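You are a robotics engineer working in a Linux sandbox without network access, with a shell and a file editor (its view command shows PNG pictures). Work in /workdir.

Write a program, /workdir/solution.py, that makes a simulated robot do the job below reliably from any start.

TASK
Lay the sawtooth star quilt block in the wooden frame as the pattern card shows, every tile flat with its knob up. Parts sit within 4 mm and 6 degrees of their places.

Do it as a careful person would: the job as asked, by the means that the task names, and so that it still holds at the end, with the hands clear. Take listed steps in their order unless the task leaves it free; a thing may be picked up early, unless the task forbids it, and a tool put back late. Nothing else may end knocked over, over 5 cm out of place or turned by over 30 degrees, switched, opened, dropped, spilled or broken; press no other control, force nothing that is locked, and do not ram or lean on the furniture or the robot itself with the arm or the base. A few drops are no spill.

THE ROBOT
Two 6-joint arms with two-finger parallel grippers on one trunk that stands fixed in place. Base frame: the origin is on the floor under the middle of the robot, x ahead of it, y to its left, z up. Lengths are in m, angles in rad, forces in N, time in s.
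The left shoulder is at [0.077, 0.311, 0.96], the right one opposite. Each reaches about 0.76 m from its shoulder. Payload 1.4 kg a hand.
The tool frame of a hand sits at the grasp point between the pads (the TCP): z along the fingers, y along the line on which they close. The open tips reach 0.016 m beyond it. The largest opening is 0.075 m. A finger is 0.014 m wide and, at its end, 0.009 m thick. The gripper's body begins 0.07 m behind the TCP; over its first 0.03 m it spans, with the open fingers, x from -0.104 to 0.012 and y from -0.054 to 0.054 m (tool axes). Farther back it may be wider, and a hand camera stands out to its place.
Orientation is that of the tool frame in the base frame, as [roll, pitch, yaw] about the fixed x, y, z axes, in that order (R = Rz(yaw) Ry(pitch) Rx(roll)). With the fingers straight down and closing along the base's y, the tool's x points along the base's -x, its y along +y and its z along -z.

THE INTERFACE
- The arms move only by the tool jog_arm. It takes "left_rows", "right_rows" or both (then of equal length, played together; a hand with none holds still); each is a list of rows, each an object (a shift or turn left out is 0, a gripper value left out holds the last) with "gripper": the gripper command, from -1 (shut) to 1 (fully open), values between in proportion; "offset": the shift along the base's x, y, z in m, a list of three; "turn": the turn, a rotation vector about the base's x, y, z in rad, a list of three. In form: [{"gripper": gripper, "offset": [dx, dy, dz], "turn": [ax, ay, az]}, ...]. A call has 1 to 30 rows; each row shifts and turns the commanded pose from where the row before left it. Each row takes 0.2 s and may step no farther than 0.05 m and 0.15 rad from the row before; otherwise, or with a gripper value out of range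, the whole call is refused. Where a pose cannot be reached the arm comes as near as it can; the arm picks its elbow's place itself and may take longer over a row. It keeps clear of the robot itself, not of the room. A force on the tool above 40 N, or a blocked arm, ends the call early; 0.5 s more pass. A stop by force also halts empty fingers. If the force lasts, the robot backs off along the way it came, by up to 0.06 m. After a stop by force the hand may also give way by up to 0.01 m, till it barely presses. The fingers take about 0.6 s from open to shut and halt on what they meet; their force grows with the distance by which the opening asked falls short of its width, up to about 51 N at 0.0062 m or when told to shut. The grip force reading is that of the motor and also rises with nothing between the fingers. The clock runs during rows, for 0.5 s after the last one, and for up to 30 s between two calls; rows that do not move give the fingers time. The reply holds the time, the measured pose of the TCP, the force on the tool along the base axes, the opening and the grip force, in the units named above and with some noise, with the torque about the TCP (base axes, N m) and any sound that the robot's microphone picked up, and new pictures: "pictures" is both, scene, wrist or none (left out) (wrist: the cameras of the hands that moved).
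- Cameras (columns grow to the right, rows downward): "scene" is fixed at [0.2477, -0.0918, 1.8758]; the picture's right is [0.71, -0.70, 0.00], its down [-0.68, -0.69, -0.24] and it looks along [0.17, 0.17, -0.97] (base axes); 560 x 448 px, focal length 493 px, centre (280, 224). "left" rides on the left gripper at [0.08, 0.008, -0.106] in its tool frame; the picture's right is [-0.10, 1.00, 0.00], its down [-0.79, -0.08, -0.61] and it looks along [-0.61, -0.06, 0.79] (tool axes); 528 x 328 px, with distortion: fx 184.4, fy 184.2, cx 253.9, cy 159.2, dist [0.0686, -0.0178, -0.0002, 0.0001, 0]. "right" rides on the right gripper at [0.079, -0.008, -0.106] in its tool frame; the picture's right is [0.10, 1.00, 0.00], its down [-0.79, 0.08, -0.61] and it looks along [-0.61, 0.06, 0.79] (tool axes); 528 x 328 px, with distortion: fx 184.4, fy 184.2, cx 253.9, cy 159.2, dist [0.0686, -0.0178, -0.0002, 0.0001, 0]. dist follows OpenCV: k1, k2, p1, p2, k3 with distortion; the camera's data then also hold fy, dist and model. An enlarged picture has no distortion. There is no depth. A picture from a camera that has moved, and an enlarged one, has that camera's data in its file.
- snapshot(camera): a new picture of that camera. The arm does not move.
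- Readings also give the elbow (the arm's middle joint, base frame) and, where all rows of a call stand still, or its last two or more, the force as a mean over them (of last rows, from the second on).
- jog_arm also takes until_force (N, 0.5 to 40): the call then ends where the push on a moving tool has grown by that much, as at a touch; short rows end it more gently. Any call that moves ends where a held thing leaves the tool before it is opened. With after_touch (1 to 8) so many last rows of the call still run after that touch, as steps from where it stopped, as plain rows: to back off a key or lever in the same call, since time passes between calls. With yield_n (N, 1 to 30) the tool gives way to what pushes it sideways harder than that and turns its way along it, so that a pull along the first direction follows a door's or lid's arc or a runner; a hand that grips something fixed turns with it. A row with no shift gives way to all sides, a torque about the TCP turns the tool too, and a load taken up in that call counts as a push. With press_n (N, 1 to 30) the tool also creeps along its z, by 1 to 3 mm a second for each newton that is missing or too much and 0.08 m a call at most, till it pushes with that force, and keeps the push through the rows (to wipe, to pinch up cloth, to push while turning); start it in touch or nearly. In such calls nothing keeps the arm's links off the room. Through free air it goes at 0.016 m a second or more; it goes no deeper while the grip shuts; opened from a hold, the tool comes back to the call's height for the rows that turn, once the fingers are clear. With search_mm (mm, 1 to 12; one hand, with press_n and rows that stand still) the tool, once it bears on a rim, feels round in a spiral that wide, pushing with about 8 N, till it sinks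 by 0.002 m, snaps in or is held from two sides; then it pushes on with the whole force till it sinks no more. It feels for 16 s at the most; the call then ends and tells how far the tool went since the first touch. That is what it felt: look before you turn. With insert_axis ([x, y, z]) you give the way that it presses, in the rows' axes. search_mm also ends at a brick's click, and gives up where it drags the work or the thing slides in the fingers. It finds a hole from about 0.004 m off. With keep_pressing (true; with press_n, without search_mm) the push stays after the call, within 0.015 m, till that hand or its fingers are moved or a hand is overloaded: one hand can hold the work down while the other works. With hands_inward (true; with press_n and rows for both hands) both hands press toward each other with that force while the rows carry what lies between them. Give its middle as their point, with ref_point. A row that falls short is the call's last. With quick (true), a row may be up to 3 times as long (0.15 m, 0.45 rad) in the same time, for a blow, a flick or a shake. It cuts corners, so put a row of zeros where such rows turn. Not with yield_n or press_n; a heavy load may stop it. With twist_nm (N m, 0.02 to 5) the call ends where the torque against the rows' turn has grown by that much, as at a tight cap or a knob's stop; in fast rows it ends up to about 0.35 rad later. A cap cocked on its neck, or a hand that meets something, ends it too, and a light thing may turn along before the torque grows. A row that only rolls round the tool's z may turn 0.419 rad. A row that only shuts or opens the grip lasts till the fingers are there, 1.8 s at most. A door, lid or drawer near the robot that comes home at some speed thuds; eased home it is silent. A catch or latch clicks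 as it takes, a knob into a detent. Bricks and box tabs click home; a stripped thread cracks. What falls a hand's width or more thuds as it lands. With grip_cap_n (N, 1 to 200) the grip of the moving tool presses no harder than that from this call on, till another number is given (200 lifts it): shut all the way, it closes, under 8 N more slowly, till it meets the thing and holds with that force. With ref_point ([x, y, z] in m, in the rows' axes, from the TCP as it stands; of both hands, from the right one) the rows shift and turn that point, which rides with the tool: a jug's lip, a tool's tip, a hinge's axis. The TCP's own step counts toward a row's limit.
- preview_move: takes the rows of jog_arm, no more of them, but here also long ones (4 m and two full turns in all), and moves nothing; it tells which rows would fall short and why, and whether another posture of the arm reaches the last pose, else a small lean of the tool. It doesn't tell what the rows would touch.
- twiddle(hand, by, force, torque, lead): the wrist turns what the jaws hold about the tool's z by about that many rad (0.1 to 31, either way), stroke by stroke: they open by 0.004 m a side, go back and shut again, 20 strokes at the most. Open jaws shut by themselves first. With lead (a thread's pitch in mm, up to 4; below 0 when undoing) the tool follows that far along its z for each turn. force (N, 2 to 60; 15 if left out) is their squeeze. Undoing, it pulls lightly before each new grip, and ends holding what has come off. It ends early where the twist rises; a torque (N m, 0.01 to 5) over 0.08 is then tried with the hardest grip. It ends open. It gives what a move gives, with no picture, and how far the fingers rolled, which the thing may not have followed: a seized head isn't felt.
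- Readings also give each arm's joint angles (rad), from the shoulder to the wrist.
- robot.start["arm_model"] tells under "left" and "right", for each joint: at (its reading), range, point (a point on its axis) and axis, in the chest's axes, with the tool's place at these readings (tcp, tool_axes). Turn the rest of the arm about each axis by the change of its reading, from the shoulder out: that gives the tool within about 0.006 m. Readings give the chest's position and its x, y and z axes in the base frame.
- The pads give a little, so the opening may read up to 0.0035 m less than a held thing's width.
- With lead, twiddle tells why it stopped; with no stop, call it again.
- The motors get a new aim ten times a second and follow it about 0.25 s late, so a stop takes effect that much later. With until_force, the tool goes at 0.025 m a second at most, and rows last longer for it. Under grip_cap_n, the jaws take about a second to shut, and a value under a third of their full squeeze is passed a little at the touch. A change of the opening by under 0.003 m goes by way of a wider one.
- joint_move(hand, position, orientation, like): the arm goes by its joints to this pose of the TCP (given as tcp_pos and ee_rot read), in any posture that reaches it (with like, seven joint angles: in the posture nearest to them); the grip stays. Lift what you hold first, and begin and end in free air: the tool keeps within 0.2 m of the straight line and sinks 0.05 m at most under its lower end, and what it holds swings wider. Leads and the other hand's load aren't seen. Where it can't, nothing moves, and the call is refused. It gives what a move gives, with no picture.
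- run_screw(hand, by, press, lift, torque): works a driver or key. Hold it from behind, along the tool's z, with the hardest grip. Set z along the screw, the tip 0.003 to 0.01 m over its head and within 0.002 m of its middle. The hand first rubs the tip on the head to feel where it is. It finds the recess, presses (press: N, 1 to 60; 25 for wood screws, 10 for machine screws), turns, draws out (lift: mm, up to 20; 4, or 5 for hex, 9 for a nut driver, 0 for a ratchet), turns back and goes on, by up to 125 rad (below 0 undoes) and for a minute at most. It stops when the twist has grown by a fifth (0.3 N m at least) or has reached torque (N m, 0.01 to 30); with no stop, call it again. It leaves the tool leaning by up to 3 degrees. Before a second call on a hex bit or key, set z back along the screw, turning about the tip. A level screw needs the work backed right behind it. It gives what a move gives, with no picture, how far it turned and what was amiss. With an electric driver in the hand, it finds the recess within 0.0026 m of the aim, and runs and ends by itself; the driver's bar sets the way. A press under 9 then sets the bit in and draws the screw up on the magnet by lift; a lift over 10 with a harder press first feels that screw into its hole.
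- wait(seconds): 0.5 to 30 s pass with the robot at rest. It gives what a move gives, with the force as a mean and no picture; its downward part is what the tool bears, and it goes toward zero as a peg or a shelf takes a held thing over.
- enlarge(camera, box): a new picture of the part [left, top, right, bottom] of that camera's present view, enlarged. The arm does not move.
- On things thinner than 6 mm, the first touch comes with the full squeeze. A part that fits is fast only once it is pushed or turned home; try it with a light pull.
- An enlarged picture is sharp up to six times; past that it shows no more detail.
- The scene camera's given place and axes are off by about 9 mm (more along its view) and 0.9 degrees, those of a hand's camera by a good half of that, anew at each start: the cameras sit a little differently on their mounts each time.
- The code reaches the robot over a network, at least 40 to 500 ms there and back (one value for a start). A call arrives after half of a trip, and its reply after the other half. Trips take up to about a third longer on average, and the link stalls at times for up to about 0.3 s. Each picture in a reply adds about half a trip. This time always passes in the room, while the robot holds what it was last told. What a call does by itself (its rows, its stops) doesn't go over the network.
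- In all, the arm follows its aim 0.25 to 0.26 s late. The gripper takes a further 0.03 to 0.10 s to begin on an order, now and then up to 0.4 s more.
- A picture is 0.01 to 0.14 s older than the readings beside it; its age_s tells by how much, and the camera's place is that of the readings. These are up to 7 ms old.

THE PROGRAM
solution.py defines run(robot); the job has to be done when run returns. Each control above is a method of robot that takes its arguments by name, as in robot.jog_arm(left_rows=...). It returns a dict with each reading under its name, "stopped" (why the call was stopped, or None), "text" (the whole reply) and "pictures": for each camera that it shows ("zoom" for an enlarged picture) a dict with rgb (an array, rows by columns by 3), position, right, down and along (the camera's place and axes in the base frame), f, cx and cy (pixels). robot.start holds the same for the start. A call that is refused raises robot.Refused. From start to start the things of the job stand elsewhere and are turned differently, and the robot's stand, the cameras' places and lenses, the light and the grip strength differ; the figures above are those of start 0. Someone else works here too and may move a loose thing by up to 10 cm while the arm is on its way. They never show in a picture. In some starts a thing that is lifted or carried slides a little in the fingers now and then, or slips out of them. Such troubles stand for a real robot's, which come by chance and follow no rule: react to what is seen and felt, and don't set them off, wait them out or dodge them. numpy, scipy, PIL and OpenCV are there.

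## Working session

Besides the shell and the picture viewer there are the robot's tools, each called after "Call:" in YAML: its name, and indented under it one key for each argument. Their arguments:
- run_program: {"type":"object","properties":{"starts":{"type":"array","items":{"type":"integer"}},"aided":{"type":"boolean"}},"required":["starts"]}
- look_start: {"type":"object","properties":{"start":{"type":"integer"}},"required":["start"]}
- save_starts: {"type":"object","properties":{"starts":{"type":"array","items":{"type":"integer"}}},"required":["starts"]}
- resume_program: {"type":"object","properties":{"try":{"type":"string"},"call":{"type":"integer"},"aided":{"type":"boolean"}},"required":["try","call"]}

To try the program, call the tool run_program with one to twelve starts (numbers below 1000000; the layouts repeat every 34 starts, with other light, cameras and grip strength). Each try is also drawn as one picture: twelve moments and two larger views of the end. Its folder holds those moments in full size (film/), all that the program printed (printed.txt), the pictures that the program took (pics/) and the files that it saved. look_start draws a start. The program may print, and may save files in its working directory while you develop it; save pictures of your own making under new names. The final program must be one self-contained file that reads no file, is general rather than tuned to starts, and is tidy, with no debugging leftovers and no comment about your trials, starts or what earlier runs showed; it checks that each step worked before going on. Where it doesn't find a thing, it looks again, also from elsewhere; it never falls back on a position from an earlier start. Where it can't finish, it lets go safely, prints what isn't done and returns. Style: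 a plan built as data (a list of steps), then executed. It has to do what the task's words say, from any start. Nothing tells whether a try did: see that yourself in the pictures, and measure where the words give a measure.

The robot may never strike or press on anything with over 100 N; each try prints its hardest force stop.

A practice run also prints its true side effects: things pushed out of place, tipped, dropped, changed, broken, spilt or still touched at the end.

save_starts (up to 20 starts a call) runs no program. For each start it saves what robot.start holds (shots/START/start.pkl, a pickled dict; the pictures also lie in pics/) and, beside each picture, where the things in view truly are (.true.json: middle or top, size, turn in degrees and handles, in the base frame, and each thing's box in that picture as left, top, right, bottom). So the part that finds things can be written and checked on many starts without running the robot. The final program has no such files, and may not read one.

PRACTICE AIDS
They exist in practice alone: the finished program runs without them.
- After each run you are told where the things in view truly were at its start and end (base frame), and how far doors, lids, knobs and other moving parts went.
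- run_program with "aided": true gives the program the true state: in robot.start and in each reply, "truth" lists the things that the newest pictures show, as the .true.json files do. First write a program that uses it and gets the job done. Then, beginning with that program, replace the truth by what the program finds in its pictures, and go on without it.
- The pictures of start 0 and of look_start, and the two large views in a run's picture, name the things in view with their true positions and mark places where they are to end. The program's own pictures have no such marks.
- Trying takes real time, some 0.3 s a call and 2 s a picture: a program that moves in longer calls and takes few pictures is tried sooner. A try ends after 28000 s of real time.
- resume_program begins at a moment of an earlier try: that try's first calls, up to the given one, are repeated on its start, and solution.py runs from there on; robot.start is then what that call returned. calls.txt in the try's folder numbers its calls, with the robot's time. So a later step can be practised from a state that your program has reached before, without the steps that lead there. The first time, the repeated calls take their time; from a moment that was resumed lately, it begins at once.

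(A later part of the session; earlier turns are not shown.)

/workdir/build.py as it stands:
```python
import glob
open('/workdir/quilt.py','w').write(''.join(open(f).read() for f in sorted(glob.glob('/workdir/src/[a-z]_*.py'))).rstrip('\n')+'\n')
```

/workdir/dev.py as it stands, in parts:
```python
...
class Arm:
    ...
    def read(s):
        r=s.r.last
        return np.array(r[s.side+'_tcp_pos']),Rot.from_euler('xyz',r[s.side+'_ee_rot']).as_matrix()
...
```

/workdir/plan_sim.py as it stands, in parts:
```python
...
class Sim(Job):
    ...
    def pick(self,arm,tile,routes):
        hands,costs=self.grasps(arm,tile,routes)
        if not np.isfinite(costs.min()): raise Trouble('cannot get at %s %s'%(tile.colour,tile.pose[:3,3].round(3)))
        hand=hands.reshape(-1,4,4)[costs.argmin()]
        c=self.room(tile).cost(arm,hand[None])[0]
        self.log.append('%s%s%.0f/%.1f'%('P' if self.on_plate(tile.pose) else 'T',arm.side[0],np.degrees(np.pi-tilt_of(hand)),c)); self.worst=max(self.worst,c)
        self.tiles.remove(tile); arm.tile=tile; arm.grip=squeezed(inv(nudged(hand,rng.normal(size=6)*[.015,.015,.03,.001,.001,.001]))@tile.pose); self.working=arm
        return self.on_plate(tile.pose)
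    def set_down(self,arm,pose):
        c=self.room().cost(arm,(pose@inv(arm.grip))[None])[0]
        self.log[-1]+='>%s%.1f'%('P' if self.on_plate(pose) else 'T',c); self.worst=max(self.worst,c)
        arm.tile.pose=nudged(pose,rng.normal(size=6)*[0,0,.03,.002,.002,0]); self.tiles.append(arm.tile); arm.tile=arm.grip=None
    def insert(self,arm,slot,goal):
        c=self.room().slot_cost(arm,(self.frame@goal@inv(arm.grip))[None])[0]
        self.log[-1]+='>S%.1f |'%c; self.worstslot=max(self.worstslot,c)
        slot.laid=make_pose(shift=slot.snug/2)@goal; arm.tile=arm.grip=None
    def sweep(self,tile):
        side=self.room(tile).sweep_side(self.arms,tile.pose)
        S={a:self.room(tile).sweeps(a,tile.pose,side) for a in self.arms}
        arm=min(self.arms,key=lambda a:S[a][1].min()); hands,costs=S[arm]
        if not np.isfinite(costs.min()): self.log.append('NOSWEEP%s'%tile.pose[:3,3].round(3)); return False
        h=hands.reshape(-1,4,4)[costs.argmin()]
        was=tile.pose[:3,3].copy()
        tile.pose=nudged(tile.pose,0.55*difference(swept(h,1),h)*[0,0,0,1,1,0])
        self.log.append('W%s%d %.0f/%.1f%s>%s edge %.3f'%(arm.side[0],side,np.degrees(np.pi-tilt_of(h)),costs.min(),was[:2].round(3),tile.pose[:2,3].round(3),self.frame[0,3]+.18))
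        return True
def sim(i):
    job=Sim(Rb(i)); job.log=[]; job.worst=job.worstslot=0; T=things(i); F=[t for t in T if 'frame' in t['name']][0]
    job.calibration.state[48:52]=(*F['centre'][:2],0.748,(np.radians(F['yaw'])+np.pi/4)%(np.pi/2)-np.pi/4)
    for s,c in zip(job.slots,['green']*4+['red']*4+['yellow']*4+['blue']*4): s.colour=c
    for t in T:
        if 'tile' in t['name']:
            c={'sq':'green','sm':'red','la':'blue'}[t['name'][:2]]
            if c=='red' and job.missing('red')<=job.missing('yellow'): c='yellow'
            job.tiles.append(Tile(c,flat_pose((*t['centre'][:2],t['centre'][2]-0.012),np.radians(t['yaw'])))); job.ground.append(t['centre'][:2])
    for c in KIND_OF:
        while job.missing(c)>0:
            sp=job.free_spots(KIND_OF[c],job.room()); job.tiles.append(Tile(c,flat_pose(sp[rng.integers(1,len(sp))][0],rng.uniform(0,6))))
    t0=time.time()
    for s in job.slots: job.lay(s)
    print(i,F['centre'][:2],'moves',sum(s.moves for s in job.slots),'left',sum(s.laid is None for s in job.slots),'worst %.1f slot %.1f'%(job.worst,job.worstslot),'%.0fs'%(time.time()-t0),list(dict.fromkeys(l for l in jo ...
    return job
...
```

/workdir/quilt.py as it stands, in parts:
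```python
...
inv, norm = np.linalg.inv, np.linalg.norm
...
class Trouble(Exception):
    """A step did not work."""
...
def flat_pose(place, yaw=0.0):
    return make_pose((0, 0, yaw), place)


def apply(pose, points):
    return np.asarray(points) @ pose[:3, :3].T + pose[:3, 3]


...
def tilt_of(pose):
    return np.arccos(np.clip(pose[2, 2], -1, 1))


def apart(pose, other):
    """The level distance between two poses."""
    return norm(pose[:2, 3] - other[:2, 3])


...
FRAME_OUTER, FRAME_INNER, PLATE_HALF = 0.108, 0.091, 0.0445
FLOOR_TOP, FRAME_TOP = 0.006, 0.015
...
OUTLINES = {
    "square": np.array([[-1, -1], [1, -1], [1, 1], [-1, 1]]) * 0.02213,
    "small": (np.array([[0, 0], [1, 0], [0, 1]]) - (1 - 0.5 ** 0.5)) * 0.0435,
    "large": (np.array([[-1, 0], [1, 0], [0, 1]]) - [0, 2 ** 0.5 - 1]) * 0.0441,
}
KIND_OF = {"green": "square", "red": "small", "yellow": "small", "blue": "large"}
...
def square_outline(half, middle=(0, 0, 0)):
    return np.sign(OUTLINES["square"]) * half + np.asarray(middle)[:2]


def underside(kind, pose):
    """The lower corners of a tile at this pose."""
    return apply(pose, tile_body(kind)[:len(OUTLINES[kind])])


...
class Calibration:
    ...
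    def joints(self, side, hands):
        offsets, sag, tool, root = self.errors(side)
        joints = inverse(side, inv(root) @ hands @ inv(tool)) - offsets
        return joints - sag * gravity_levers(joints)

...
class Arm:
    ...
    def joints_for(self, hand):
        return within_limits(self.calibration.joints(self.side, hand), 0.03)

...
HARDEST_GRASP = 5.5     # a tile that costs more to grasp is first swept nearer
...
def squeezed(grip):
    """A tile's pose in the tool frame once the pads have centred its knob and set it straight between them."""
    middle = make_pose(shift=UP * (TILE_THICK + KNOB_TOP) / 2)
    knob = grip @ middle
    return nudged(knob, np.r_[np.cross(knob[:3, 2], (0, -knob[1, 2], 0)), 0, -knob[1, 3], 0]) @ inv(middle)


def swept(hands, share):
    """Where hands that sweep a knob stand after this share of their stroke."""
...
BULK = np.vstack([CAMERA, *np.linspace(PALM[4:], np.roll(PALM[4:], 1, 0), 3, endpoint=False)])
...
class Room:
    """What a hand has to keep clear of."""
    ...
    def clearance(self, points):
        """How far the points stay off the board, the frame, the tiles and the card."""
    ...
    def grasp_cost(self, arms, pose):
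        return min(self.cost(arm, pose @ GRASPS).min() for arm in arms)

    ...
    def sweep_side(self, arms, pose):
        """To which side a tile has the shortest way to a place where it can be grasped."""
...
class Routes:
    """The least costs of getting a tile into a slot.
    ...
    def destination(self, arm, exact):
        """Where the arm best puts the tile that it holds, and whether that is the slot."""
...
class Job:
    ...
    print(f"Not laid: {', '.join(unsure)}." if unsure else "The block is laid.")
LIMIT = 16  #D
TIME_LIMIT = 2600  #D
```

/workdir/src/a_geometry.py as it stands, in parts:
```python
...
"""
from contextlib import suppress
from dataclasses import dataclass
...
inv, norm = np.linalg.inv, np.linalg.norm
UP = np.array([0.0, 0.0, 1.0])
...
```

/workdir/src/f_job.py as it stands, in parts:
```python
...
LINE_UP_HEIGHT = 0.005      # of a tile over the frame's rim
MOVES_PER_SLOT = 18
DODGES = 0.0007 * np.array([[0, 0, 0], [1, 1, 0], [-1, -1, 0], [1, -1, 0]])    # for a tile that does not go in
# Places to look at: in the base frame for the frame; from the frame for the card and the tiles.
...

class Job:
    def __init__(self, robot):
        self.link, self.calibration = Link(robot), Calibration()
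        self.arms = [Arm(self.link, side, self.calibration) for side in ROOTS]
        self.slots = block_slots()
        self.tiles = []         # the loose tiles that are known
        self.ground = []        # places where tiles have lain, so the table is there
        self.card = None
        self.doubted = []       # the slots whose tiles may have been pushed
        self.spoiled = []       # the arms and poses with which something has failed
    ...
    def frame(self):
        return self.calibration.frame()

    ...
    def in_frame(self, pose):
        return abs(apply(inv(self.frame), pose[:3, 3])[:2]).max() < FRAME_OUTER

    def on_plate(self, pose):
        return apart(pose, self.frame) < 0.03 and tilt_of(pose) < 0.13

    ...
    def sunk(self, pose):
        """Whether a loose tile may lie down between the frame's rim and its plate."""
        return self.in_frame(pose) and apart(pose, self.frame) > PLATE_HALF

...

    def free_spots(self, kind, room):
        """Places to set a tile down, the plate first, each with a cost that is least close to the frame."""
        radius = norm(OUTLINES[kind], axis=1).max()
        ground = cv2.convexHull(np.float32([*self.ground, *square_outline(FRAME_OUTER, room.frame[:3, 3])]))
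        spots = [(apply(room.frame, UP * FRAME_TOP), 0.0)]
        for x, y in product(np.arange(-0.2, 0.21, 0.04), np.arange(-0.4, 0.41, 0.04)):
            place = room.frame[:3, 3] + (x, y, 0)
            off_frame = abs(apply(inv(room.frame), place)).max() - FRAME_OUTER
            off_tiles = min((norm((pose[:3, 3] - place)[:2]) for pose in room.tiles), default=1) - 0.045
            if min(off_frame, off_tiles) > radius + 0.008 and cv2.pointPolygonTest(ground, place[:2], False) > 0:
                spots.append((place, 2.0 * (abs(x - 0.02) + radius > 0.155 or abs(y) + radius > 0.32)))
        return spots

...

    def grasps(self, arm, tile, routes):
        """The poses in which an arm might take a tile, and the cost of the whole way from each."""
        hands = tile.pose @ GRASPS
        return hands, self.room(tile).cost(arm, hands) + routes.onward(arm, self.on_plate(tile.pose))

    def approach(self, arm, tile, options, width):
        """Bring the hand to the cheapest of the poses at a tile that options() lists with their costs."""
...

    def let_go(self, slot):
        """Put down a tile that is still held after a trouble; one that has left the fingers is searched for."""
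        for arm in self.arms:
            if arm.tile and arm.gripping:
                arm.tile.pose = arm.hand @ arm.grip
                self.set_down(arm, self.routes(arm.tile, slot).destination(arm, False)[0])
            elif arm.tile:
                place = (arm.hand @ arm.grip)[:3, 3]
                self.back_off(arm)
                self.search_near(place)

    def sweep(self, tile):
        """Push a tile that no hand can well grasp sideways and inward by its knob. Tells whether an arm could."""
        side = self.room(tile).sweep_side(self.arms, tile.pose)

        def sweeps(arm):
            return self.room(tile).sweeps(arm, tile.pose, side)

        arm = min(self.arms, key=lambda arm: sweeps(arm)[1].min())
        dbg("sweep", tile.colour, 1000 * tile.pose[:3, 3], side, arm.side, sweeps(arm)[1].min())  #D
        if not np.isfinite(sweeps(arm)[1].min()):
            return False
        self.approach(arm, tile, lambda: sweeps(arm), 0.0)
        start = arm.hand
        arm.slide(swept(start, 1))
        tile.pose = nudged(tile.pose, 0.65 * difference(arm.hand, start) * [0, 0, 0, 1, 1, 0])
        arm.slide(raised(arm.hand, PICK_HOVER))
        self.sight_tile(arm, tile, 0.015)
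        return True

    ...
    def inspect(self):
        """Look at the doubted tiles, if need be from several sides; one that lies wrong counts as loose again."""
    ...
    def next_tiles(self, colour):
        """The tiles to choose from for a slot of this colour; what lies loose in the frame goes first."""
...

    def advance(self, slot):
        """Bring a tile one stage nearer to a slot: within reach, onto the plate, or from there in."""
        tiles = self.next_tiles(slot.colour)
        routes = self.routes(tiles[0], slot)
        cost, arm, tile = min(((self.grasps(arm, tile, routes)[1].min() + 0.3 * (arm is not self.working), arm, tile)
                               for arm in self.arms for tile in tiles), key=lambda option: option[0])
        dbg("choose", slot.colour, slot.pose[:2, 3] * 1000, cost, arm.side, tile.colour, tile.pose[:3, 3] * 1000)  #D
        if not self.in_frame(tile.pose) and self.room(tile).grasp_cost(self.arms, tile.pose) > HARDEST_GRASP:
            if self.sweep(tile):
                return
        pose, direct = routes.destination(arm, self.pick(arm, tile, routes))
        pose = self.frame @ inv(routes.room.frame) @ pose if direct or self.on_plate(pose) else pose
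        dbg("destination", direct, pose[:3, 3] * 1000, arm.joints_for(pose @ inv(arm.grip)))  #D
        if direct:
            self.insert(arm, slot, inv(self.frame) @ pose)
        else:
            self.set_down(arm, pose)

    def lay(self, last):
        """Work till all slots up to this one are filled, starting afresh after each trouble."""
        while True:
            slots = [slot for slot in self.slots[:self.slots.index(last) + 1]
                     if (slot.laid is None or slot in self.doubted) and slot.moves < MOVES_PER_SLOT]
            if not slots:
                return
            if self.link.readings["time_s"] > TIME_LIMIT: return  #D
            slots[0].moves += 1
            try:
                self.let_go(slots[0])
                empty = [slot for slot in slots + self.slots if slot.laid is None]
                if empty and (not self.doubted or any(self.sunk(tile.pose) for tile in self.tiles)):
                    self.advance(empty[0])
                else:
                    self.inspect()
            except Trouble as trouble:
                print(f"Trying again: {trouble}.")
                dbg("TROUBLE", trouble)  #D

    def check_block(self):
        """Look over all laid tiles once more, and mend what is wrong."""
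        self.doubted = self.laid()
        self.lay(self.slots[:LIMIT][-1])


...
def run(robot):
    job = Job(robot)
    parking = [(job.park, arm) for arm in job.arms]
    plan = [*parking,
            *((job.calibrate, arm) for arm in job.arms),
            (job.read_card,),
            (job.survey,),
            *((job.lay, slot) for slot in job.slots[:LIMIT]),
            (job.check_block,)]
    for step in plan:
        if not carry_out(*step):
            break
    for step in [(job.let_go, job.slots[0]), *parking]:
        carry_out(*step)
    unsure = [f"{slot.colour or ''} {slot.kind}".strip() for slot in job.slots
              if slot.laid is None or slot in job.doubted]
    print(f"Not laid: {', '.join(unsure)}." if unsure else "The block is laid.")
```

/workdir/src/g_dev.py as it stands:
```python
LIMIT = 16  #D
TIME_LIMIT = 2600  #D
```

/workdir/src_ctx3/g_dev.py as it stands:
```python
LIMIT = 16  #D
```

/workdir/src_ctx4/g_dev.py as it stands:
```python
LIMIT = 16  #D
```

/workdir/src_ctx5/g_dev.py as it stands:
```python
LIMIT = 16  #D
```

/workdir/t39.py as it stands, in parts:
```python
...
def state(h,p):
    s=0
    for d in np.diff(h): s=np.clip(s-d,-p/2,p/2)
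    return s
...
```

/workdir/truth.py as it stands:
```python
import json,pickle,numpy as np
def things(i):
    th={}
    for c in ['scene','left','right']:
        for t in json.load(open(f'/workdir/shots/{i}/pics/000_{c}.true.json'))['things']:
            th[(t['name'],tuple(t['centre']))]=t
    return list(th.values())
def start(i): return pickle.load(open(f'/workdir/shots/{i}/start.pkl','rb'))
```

```bash
cd /workdir && cat > sub.py <<'E'
def sub(f,a,b):
    f='/workdir/src/'+f; s=open(f).read(); assert s.count(a)==1,(f,a,s.count(a)); open(f,'w').write(s.replace(a,b))
def between(f,a,b,new):
    f='/workdir/src/'+f; s=open(f).read(); assert s.count(a)==1,(f,a,s.count(a)); i=s.index(a); j=s.index(b,i+1); open(f,'w').write(s[:i]+new+s[j:])
E
python3 - <<'E'
from sub import *
between('f_job.py','    def sweep(self, tile):','        start = arm.hand\n','''    def sweep(self, tile):
        """Push a tile that no hand can well grasp sideways and inward by its knob. Tells whether an arm could."""
        room = self.room(tile)
        better = room.sweep_side(self.arms, tile.pose)
        cost, arm, side = min(((room.sweeps(arm, tile.pose, side)[1].min() + 4 * (side != better), arm, side)
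                               for arm in self.arms for side in (1, -1)), key=lambda option: option[0])
        dbg("sweep", tile.colour, 1000 * tile.pose[:3, 3], better, side, arm.side, cost)  #D
        if not np.isfinite(cost):
            return False
        self.approach(arm, tile, lambda: self.room(tile).sweeps(arm, tile.pose, side), 0.0)
''')
between('f_job.py','    def advance(self, slot):','    def lay(self, last):','''    def best_arm(self, tile, routes):
        """The least cost of a tile's whole way, and the arm that then takes it first."""
        return min(((self.grasps(arm, tile, routes)[1].min() + 0.3 * (arm is not self.working), arm)
                    for arm in self.arms), key=lambda option: option[0])

    def move(self, tile, slot):
        """Take a tile one stage on: within reach, out of the way, onto the plate, or from there into the slot.

        Tells whether a hand could get at it."""
        remote = not self.in_frame(tile.pose) and self.room(tile).grasp_cost(self.arms, tile.pose) > HARDEST_GRASP
        if remote and self.sweep(tile):
            return True
        routes = self.routes(tile, slot)
        cost, arm = self.best_arm(tile, routes)
        dbg("choose", slot.colour, slot.pose[:2, 3] * 1000, cost, arm.side, tile.colour, tile.pose[:3, 3] * 1000)  #D
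        if not np.isfinite(cost):
            return False
        pose, direct = routes.destination(arm, self.pick(arm, tile, routes))
        pose = self.frame @ inv(routes.room.frame) @ pose if direct or self.on_plate(pose) else pose
        dbg("destination", direct, pose[:3, 3] * 1000, arm.joints_for(pose @ inv(arm.grip)))  #D
        if direct:
            self.insert(arm, slot, inv(self.frame) @ pose)
        else:
            self.set_down(arm, pose)
        return True

    def advance(self, slot):
        """Move the handiest tile for a slot or, if none can be got at, a tile that lies in the way."""
        tiles = self.next_tiles(slot.colour)
        if len(tiles) > 1:
            routes = self.routes(tiles[0], slot)
            tiles.sort(key=lambda tile: self.best_arm(tile, routes)[0])
        others = sorted((tile for tile in self.tiles if tile not in tiles),
                        key=lambda tile: apart(tile.pose, tiles[0].pose))
        if not any(self.move(tile, slot) for tile in tiles + others[:4]):
            raise Trouble(f"no hand can get at the {tiles[0].colour} tile")

''')
s=open('plan_sim.py').read()
a=s.index("        side=self.room(tile).sweep_side"); b=s.index("        if not np.isfinite(costs.min()): self.log.append('NOSWEEP")
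s=s[:a]+'''        room=self.room(tile); better=room.sweep_side(self.arms,tile.pose)
        cost,arm,side=min(((room.sweeps(a,tile.pose,sd)[1].min()+4*(sd!=better),a,sd) for a in self.arms for sd in (1,-1)),key=lambda o:o[0])
        hands,costs=room.sweeps(arm,tile.pose,side)
'''+s[b:]
s=s.replace("        self.log.append('W%s%d %.0f/%.1f%s>%s edge %.3f'%(arm.side[0],side,np.degrees(np.pi-tilt_of(h)),costs.min(),was[:2].round(3),tile.pose[:2,3].round(3),self.frame[0,3]+.18))",
"""        lim=self.mat[0]+.18+.022
        if abs(tile.pose[1,3]-self.mat[1])<.35 and was[0]>=lim-1e-6: tile.pose[0,3]=max(tile.pose[0,3],lim)
        self.log.append('W%s%+d%s %.0f/%.1f (%.0f %.0f)'%(arm.side[0],side,'' if side==better else '!',np.degrees(np.pi-tilt_of(h)),costs.min(),*was[:2]*1000))""")
s=s.replace("    t0=time.time()","    t0=time.time(); job.mat=F['centre']").replace('[:8]','[:14]').replace("'NOSWEEP%s'%tile.pose[:3,3].round(3)","'NO(%.0f %.0f)'%(*tile.pose[:2,3]*1000,)").replace('list(dict.fromkeys(l for l in job.log if l[0] in "WN"))[:14]','" ".join(list(dict.fromkeys(l for l in job.log if l[0] in "WN"))[:14])')
open('plan_sim.py','w').write(s)
E
python3 build.py; export OMP_NUM_THREADS=1; (python3 plan_sim.py $(seq 0 16) > o1.txt 2>&1 & python3 plan_sim.py $(seq 17 33) > o2.txt 2>&1; wait); cat o1.txt o2.txt
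```

```text
0 [0.42, 0.06] moves 32 left 0 worst 2.5 slot 0.2 24s 
1 [0.47, -0.14] moves 33 left 0 worst 4.0 slot 0.2 28s Wr+1 45/1.3 (683 -39)
2 [0.37, -0.09] moves 32 left 0 worst 0.6 slot 0.1 22s 
3 [0.42, 0.01] moves 32 left 0 worst 0.7 slot 0.2 29s 
4 [0.42, -0.04] moves 32 left 0 worst 3.7 slot 0.3 22s 
5 [0.37, -0.09] moves 32 left 0 worst 0.6 slot 0.1 29s 
6 [0.42, -0.19] moves 32 left 0 worst 0.9 slot 0.1 22s 
7 [0.42, -0.04] moves 32 left 0 worst 0.5 slot 0.5 16s 
8 [0.42, -0.09] moves 32 left 0 worst 1.6 slot 0.2 17s 
9 [0.47, 0.01] moves 32 left 0 worst 2.5 slot 0.4 13s 
10 [0.409, -0.044] moves 32 left 0 worst 2.5 slot 0.2 14s 
11 [0.47, -0.19] moves 32 left 0 worst 2.2 slot 0.2 11s 
12 [0.41, -0.091] moves 32 left 0 worst 2.4 slot 0.1 13s 
13 [0.52, -0.09] moves 53 left 1 worst 4.8 slot 0.5 29s Wl+1 51/2.0 (742 141) Wl+1 48/1.7 (743 180) NO(720 -14) Wr-1 51/2.3 (766 -283) Wr+1 51/1.9 (759 -322) Wr-1 48/1.7 (753 -283)
14 [0.418, -0.091] moves 32 left 0 worst 1.9 slot 0.3 20s 
Traceback (most recent call last):
  File "/workdir/plan_sim.py", line 57, in <module>
    job=sim(i)
  File "/workdir/plan_sim.py", line 50, in sim
    sp=job.free_spots(KIND_OF[c],job.room()); job.tiles.append(Tile(c,flat_pose(sp[rng.integers(1,len(sp))][0],rng.uniform(0,6))))
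                                                                                   ~~~~~~~~~~~~^^^^^^^^^^^
  File "numpy/random/_generator.pyx", line 677, in numpy.random._generator.Generator.integers
  File "numpy/random/_bounded_integers.pyx", line 1334, in numpy.random._bounded_integers._rand_int64
ValueError: low >= high
17 [0.368, -0.043] moves 32 left 0 worst 0.8 slot 0.1 29s 
18 [0.47, -0.04] moves 34 left 0 worst 3.1 slot 0.3 22s Wl-1 48/2.8 (693 -15) Wr-1 40/2.2 (672 -46)
19 [0.47, -0.09] moves 32 left 0 worst 1.8 slot 0.3 19s 
20 [0.47, -0.19] moves 32 left 0 worst 1.6 slot 0.2 26s 
21 [0.47, -0.04] moves 32 left 0 worst 3.5 slot 0.3 23s 
22 [0.47, -0.09] moves 32 left 0 worst 1.8 slot 0.3 17s 
23 [0.52, -0.09] moves 39 left 0 worst 3.6 slot 0.5 15s Wr-1 51/1.9 (747 -211) Wl+1 45/3.8 (720 70) Wl+1 48/2.2 (725 109) Wl+1 51/2.4 (754 162) Wl+1 51/2.0 (754 201) Wl+1 48/1.7 (752 240) Wl+1 48/1.5 (747 279)
24 [0.47, -0.14] moves 33 left 0 worst 3.5 slot 0.3 16s Wl+1 48/1.6 (711 77)
25 [0.47, -0.04] moves 32 left 0 worst 2.4 slot 0.3 25s 
26 [0.52, -0.09] moves 58 left 1 worst 3.6 slot 1.2 19s Wr+1! 54/3.4 (774 -264) Wr+1! 54/3.0 (764 -226) Wr-1 45/4.5 (753 -188) Wr-1 45/3.6 (751 -228) Wr-1 45/3.1 (748 -267) NO(751 -120) Wr+1 45/2.7 (739 -425) Wr-1 57/3.8 (751 -120) Wr-1 54/2.5 (747 -159) Wr-1 48/2.0 (742 -198) Wl-1! 54/3.2 (735 51) Wl-1! 51/4.0 (722 18) NO(722 -15)
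27 [0.366, -0.04] moves 32 left 0 worst 0.5 slot 0.1 16s 
28 [0.42, -0.14] moves 32 left 0 worst 1.2 slot 0.1 21s 
29 [0.47, -0.04] moves 36 left 0 worst 4.7 slot 0.3 16s Wl+1 54/2.8 (771 239) Wl+1 51/2.3 (767 278) Wl-1 51/2.0 (760 317) Wl+1 48/1.7 (753 278)
30 [0.47, -0.09] moves 32 left 0 worst 1.9 slot 0.3 19s 
31 [0.52, -0.19] moves 40 left 0 worst 4.8 slot 0.3 16s Wr+1 51/1.9 (757 -333) Wr-1 48/1.6 (751 -294) Wr+1 51/2.0 (750 -421) Wr+1 48/1.7 (749 -382) Wr-1 54/2.3 (754 -186) Wr-1 51/2.0 (753 -225) Wr-1 51/1.7 (749 -264)
32 [0.37, 0.01] moves 32 left 0 worst 0.8 slot 0.2 21s 
33 [0.42, -0.04] moves 32 left 0 worst 0.5 slot 0.5 19s 
```

```bash
cd /workdir && cat > t47.py <<'E'
from quilt import *
from truth import start,things
np.set_printoptions(precision=3,suppress=True,linewidth=200)
class Rb:
    def __init__(s,i): s.start=start(i)
job=Job(Rb(13)); job.calibration.state[48:51]=(.52,-.09,.748)
print([(t['name'][:5],t['centre'],t['yaw']) for t in things(13) if t['centre'][0]>.62 or 'frame' in t['name']])
room=job.room()
for p in [(0.72,-0.014,0.74)]:
 for arm in job.arms:
  for side in (1,-1):
    hands,c=room.sweeps(arm,flat_pose(p),side)
    print(arm.side,side,c[:,0])
    if arm.side=='right':
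     for k in (4,5,6):
      for sh in (0,1):
        h=swept(hands[k,0],sh); B=apply(h,BULK); cl=room.clearance(B); print(k,sh,arm.calibration.joints(arm.side,h),h[:3,3],cl.min().round(4),B[cl.argmin()])
E
OMP_NUM_THREADS=1 python3 t47.py; grep -h "drag\|sweep" runs/016_start13/dbg.txt | head -20
```

```text
[('quilt', [0.52, -0.09, 0.755], -90.0), ('squar', [0.689, -0.201, 0.76], 165.0), ('large', [0.72, -0.014, 0.756], 94.0), ('large', [0.622, -0.387, 0.76], -79.0), ('large', [0.766, -0.283, 0.752], -108.0), ('small', [0.742, 0.141, 0.752], -87.0), ('small', [0.684, -0.108, 0.76], -86.0)]
left 1 [inf inf inf inf inf inf inf inf]
left -1 [inf inf inf inf inf inf inf inf]
right 1 [  inf   inf   inf   inf   inf 4.494   inf   inf]
4 0 [0.299 1.654 0.205 0.448 0.081 1.497] [ 0.724 -0.035  0.765] 0.0102 [ 0.638 -0.059  0.771]
4 1 [ 0.418  1.418  0.693  0.193 -0.006  1.577] [0.683 0.023 0.765] 0.0084 [ 0.598 -0.001  0.771]
5 0 [0.298 1.546 0.47  0.239 0.086 1.501] [ 0.723 -0.035  0.764] 0.0095 [ 0.637 -0.06   0.766]
5 1 [ 0.418  1.381  0.813  0.057 -0.007  1.576] [0.683 0.023 0.764] 0.0032 [ 0.597 -0.001  0.766]
6 0 [0.297 1.483 0.644 0.075 0.09  1.505] [ 0.723 -0.036  0.763] 0.009 [ 0.637 -0.06   0.761]
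6 1 [ 0.418  1.361  0.903 -0.065 -0.007  1.576] [0.682 0.023 0.763] -0.0021 [ 0.596 -0.001  0.761]
right -1 [  inf   inf   inf   inf   inf 5.161   inf   inf]
4 0 [ 0.518  1.654  0.205  0.448 -0.081 -1.497] [0.707 0.003 0.765] 0.0084 [ 0.631 -0.043  0.771]
4 1 [ 0.4    1.418  0.693  0.193  0.006 -1.577] [ 0.722 -0.066  0.765] 0.0084 [ 0.631 -0.077  0.771]
5 0 [ 0.52   1.546  0.47   0.239 -0.086 -1.501] [0.707 0.003 0.764] 0.0032 [ 0.63  -0.043  0.766]
5 1 [ 0.4    1.381  0.813  0.057  0.007 -1.576] [ 0.722 -0.067  0.764] 0.0032 [ 0.599 -0.006  0.766]
6 0 [ 0.521  1.483  0.644  0.075 -0.09  -1.505] [0.706 0.003 0.763] -0.0021 [ 0.615 -0.008  0.761]
6 1 [ 0.4    1.361  0.903 -0.065  0.007 -1.576] [ 0.721 -0.067  0.763] -0.0021 [ 0.599 -0.007  0.761]
```

```bash
cd /workdir && python3 - <<'E'
from sub import *
between('f_job.py','    def free_spots(self, kind, room):','    def grasps(self','''    def free_spots(self, kind):
        """Places to set a tile down, the plate first, each with a cost that is least close to the frame."""
        frame, radius = self.frame, norm(OUTLINES[kind], axis=1).max()
        ground = cv2.convexHull(np.float32([*self.ground, *square_outline(FRAME_OUTER, frame[:3, 3])]))
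        taken = [underside(tile.kind, tile.pose) for tile in self.tiles]
        taken.append(apply(frame, np.c_[square_outline(FRAME_OUTER), np.zeros(4)]))
        taken = [np.float32(outline[:, :2]) for outline in taken]
        spots = [(apply(frame, UP * FRAME_TOP), 0.0)]
        for x, y in product(np.arange(-0.21, 0.22, 0.03), np.arange(-0.39, 0.4, 0.03)):
            place = frame[:3, 3] + (x, y, 0)
            if (cv2.pointPolygonTest(ground, place[:2], False) > 0
                    and all(cv2.pointPolygonTest(outline, place[:2], True) < -radius - 0.01 for outline in taken)):
                spots.append((place, 2.0 * (abs(x - 0.02) + radius > 0.155 or abs(y) + radius > 0.32)))
        return spots

    def routes(self, tile, slot):
        """The routes of a tile into this slot or, if it is not due there, later into its own next one."""
        own = [other for other in self.slots if other.colour == tile.colour]
        due = slot in own and all(other is tile for other in self.tiles if self.in_frame(other.pose))
        slot = slot if slot in own else min(own, key=lambda other: other.laid is not None)
        room = self.room(tile if self.in_frame(tile.pose) else None)
        return Routes(self.arms, room, slot, self.free_spots(tile.kind), due)

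''')
between('f_job.py','    def advance(self, slot):','    def check_block(self):','''    def advance(self, tiles, slot=None):
        """Move the handiest of these tiles or, if none can be got at, one that lies in the way."""
        if len(tiles) > 1:
            routes = self.routes(tiles[0], slot)
            tiles = sorted(tiles, key=lambda tile: self.best_arm(tile, routes)[0])
        others = sorted((tile for tile in self.tiles if tile not in tiles),
                        key=lambda tile: apart(tile.pose, tiles[0].pose))
        if not any(self.move(tile, slot) for tile in tiles + others[:4]):
            raise Trouble(f"no hand can get at the {tiles[0].colour} tile")

    def gather(self):
        """Bring in the tiles that lie far out, before knobs in the frame stand in the hand's way."""
        for _ in range(MOVES_TO_GATHER):
            with starting_afresh():
                self.let_go()
                full = Room(self.frame, self.card, [self.frame @ slot.pose for slot in self.slots], [])
                remote = [tile for tile in self.tiles if full.grasp_cost(self.arms, tile.pose) > HARDEST_GRASP - 1]
                if not remote:
                    return
                self.advance(remote)

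    def lay(self, last):
        """Work till all slots up to this one are filled."""
        while True:
            slots = [slot for slot in self.slots[:self.slots.index(last) + 1]
                     if (slot.laid is None or slot in self.doubted) and slot.moves < MOVES_PER_SLOT]
            if not slots:
                return
            if self.link.readings["time_s"] > TIME_LIMIT: return  #D
            slots[0].moves += 1
            with starting_afresh():
                self.let_go(slots[0])
                empty = [slot for slot in slots + self.slots if slot.laid is None]
                if empty and (not self.doubted or any(self.sunk(tile.pose) for tile in self.tiles)):
                    self.advance(self.next_tiles(empty[0].colour), empty[0])
                else:
                    self.inspect()

''')
sub('f_job.py','def let_go(self, slot):','def let_go(self, slot=None):')
sub('f_job.py','(job.let_go, job.slots[0])','(job.let_go,)')
sub('f_job.py','''MOVES_PER_SLOT = 18
''','''MOVES_PER_SLOT, MOVES_TO_GATHER = 18, 50
''')
sub('f_job.py','''            (job.survey,),
''','''            (job.survey,),
            (job.gather,),
''')
sub('f_job.py','''class Job:
''','''@contextmanager
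def starting_afresh():
    """Report a trouble; the loop round this then goes on from whatever state things are in."""
    try:
        yield
    except Trouble as trouble:
        print(f"Trying again: {trouble}.")
        dbg("TROUBLE", trouble)  #D


class Job:
''')
sub('a_geometry.py','from contextlib import suppress','from contextlib import contextmanager, suppress')
s=open('plan_sim.py').read()
s=s.replace("sp=job.free_spots(KIND_OF[c],job.room())","sp=job.free_spots(KIND_OF[c])").replace("    for s in job.slots: job.lay(s)","    job.gather(); job.log.append('G%d'%sum(l[0]!='N' for l in job.log))\n    for s in job.slots: job.lay(s)").replace('in "WN"','in "WNG"').replace('[:14]','[:20]')
open('plan_sim.py','w').write(s)
E
python3 build.py; export OMP_NUM_THREADS=1; (python3 plan_sim.py 1 4 13 15 16 18 21 23 > o1.txt 2>&1 & python3 plan_sim.py 24 26 29 31 9 10 25 0 > o2.txt 2>&1; wait); cat o1.txt o2.txt
```

```text
Traceback (most recent call last):
  File "/workdir/plan_sim.py", line 58, in <module>
    job=sim(i)
  File "/workdir/plan_sim.py", line 52, in sim
    job.gather(); job.log.append('G%d'%sum(l[0]!='N' for l in job.log))
    ~~~~~~~~~~^^
  File "/workdir/quilt.py", line 1690, in gather
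    self.advance(remote)
    ~~~~~~~~~~~~^^^^^^^^
  File "/workdir/quilt.py", line 1678, in advance
    if not any(self.move(tile, slot) for tile in tiles + others[:4]):
           ~~~^^^^^^^^^^^^^^^^^^^^^^^^^^^^^^^^^^^^^^^^^^^^^^^^^^^^^^
  File "/workdir/quilt.py", line 1678, in <genexpr>
    if not any(self.move(tile, slot) for tile in tiles + others[:4]):
               ~~~~~~~~~^^^^^^^^^^^^
  File "/workdir/quilt.py", line 1659, in move
    dbg("choose", slot.colour, slot.pose[:2, 3] * 1000, cost, arm.side, tile.colour, tile.pose[:3, 3] * 1000)  #D
                  ^^^^^^^^^^^
AttributeError: 'NoneType' object has no attribute 'colour'
24 [0.47, -0.14] moves 32 left 0 worst 3.1 slot 0.3 34s Wl+1 51/1.8 (711 77) G1
Traceback (most recent call last):
  File "/workdir/plan_sim.py", line 58, in <module>
    job=sim(i)
  File "/workdir/plan_sim.py", line 52, in sim
    job.gather(); job.log.append('G%d'%sum(l[0]!='N' for l in job.log))
    ~~~~~~~~~~^^
  File "/workdir/quilt.py", line 1690, in gather
    self.advance(remote)
    ~~~~~~~~~~~~^^^^^^^^
  File "/workdir/quilt.py", line 1678, in advance
    if not any(self.move(tile, slot) for tile in tiles + others[:4]):
           ~~~^^^^^^^^^^^^^^^^^^^^^^^^^^^^^^^^^^^^^^^^^^^^^^^^^^^^^^
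  File "/workdir/quilt.py", line 1678, in <genexpr>
    if not any(self.move(tile, slot) for tile in tiles + others[:4]):
               ~~~~~~~~~^^^^^^^^^^^^
  File "/workdir/quilt.py", line 1659, in move
    dbg("choose", slot.colour, slot.pose[:2, 3] * 1000, cost, arm.side, tile.colour, tile.pose[:3, 3] * 1000)  #D
                  ^^^^^^^^^^^
AttributeError: 'NoneType' object has no attribute 'colour'
```

```bash
cd /workdir && python3 - <<'E'
from sub import *
sub('f_job.py','dbg("choose", slot.colour, slot.pose[:2, 3] * 1000,','dbg("choose", slot and slot.colour, slot and slot.pose[:2, 3] * 1000,')
E
python3 build.py; export OMP_NUM_THREADS=1; (python3 plan_sim.py 1 4 13 15 16 18 21 23 > o1.txt 2>&1 & python3 plan_sim.py 24 26 29 31 9 10 25 0 > o2.txt 2>&1; wait); cat o1.txt o2.txt
```

```text
1 [0.47, -0.14] moves 32 left 0 worst 4.8 slot 0.2 51s G1
4 [0.42, -0.04] moves 32 left 0 worst 3.7 slot 0.3 44s G0
13 [0.52, -0.09] moves 32 left 0 worst 4.8 slot 0.5 34s Wr-1 51/4.6 (720 -14) Wr-1 51/3.6 (728 -52) Wr-1 51/3.1 (734 -91) Wr-1 48/2.6 (738 -130) Wr-1 51/2.2 (740 -169) Wr+1! 51/2.3 (766 -283) Wr-1 57/5.0 (757 -245) Wr-1 54/2.5 (753 -284) Wl+1 51/2.0 (742 141) Wl+1 48/1.7 (743 180) G11
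15 [0.42, 0.01] moves 32 left 0 worst 1.0 slot 0.3 36s G0
16 [0.37, -0.04] moves 32 left 0 worst 0.6 slot 0.2 61s G0
18 [0.47, -0.04] moves 32 left 0 worst 3.1 slot 0.3 31s Wr+1 45/3.5 (693 -15) G1
21 [0.47, -0.04] moves 32 left 0 worst 3.5 slot 0.3 47s G0
23 [0.52, -0.09] moves 32 left 0 worst 3.2 slot 0.5 37s Wr-1 51/1.9 (747 -211) Wl+1 51/2.4 (754 162) Wl+1 51/2.0 (754 201) Wl+1 48/1.7 (752 240) Wl+1 48/1.5 (747 279) G6
24 [0.47, -0.14] moves 32 left 0 worst 3.1 slot 0.3 33s Wl+1 51/1.8 (711 77) G1
26 [0.52, -0.09] moves 32 left 0 worst 4.2 slot 0.6 58s Wr+1! 54/3.4 (774 -264) NO(764 -226) Wl+1 51/5.2 (735 51) Wl+1 51/4.1 (741 90) Wl+1 54/2.4 (745 129) Wl+1 51/1.9 (747 168) Wl+1 48/1.7 (747 207) NO(751 -120) Wr+1 45/2.7 (739 -425) Wr-1 57/3.8 (751 -120) Wr-1 54/2.5 (747 -159) Wr-1 45/2.5 (742 -198) Wr-1 51/2.4 (764 -226) Wr-1 48/2.2 (761 -265) Wr+1 45/3.6 (755 -304) Wr-1 51/1.6 (747 -265) G17
29 [0.47, -0.04] moves 32 left 0 worst 4.4 slot 0.3 42s Wl+1 51/4.3 (771 239) Wl+1 51/3.7 (767 278) Wl-1 51/2.0 (760 317) Wl+1 54/2.5 (753 278) Wl-1 48/1.5 (747 317) G5
31 [0.52, -0.19] moves 33 left 0 worst 4.8 slot 0.3 34s Wr+1 54/2.5 (757 -333) Wr-1 45/1.7 (745 -295) Wr+1 45/4.3 (750 -421) Wr+1 45/4.6 (749 -382) Wr-1 54/2.3 (754 -186) Wr-1 51/2.0 (753 -225) Wr-1 51/1.7 (749 -264) G8
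9 [0.47, 0.01] moves 32 left 0 worst 2.5 slot 0.5 42s G0
10 [0.409, -0.044] moves 32 left 0 worst 2.5 slot 0.2 40s G0
25 [0.47, -0.04] moves 32 left 0 worst 2.4 slot 0.3 45s G0
0 [0.42, 0.06] moves 32 left 0 worst 2.5 slot 0.2 44s G0
```

```bash
cd /workdir && sed -i 's/^LIMIT = 16/LIMIT = 5/; s/^TIME_LIMIT = 2600/TIME_LIMIT = 1000/' src/g_dev.py && python3 build.py && cp quilt.py solution.py
```

```text
(no output)
```

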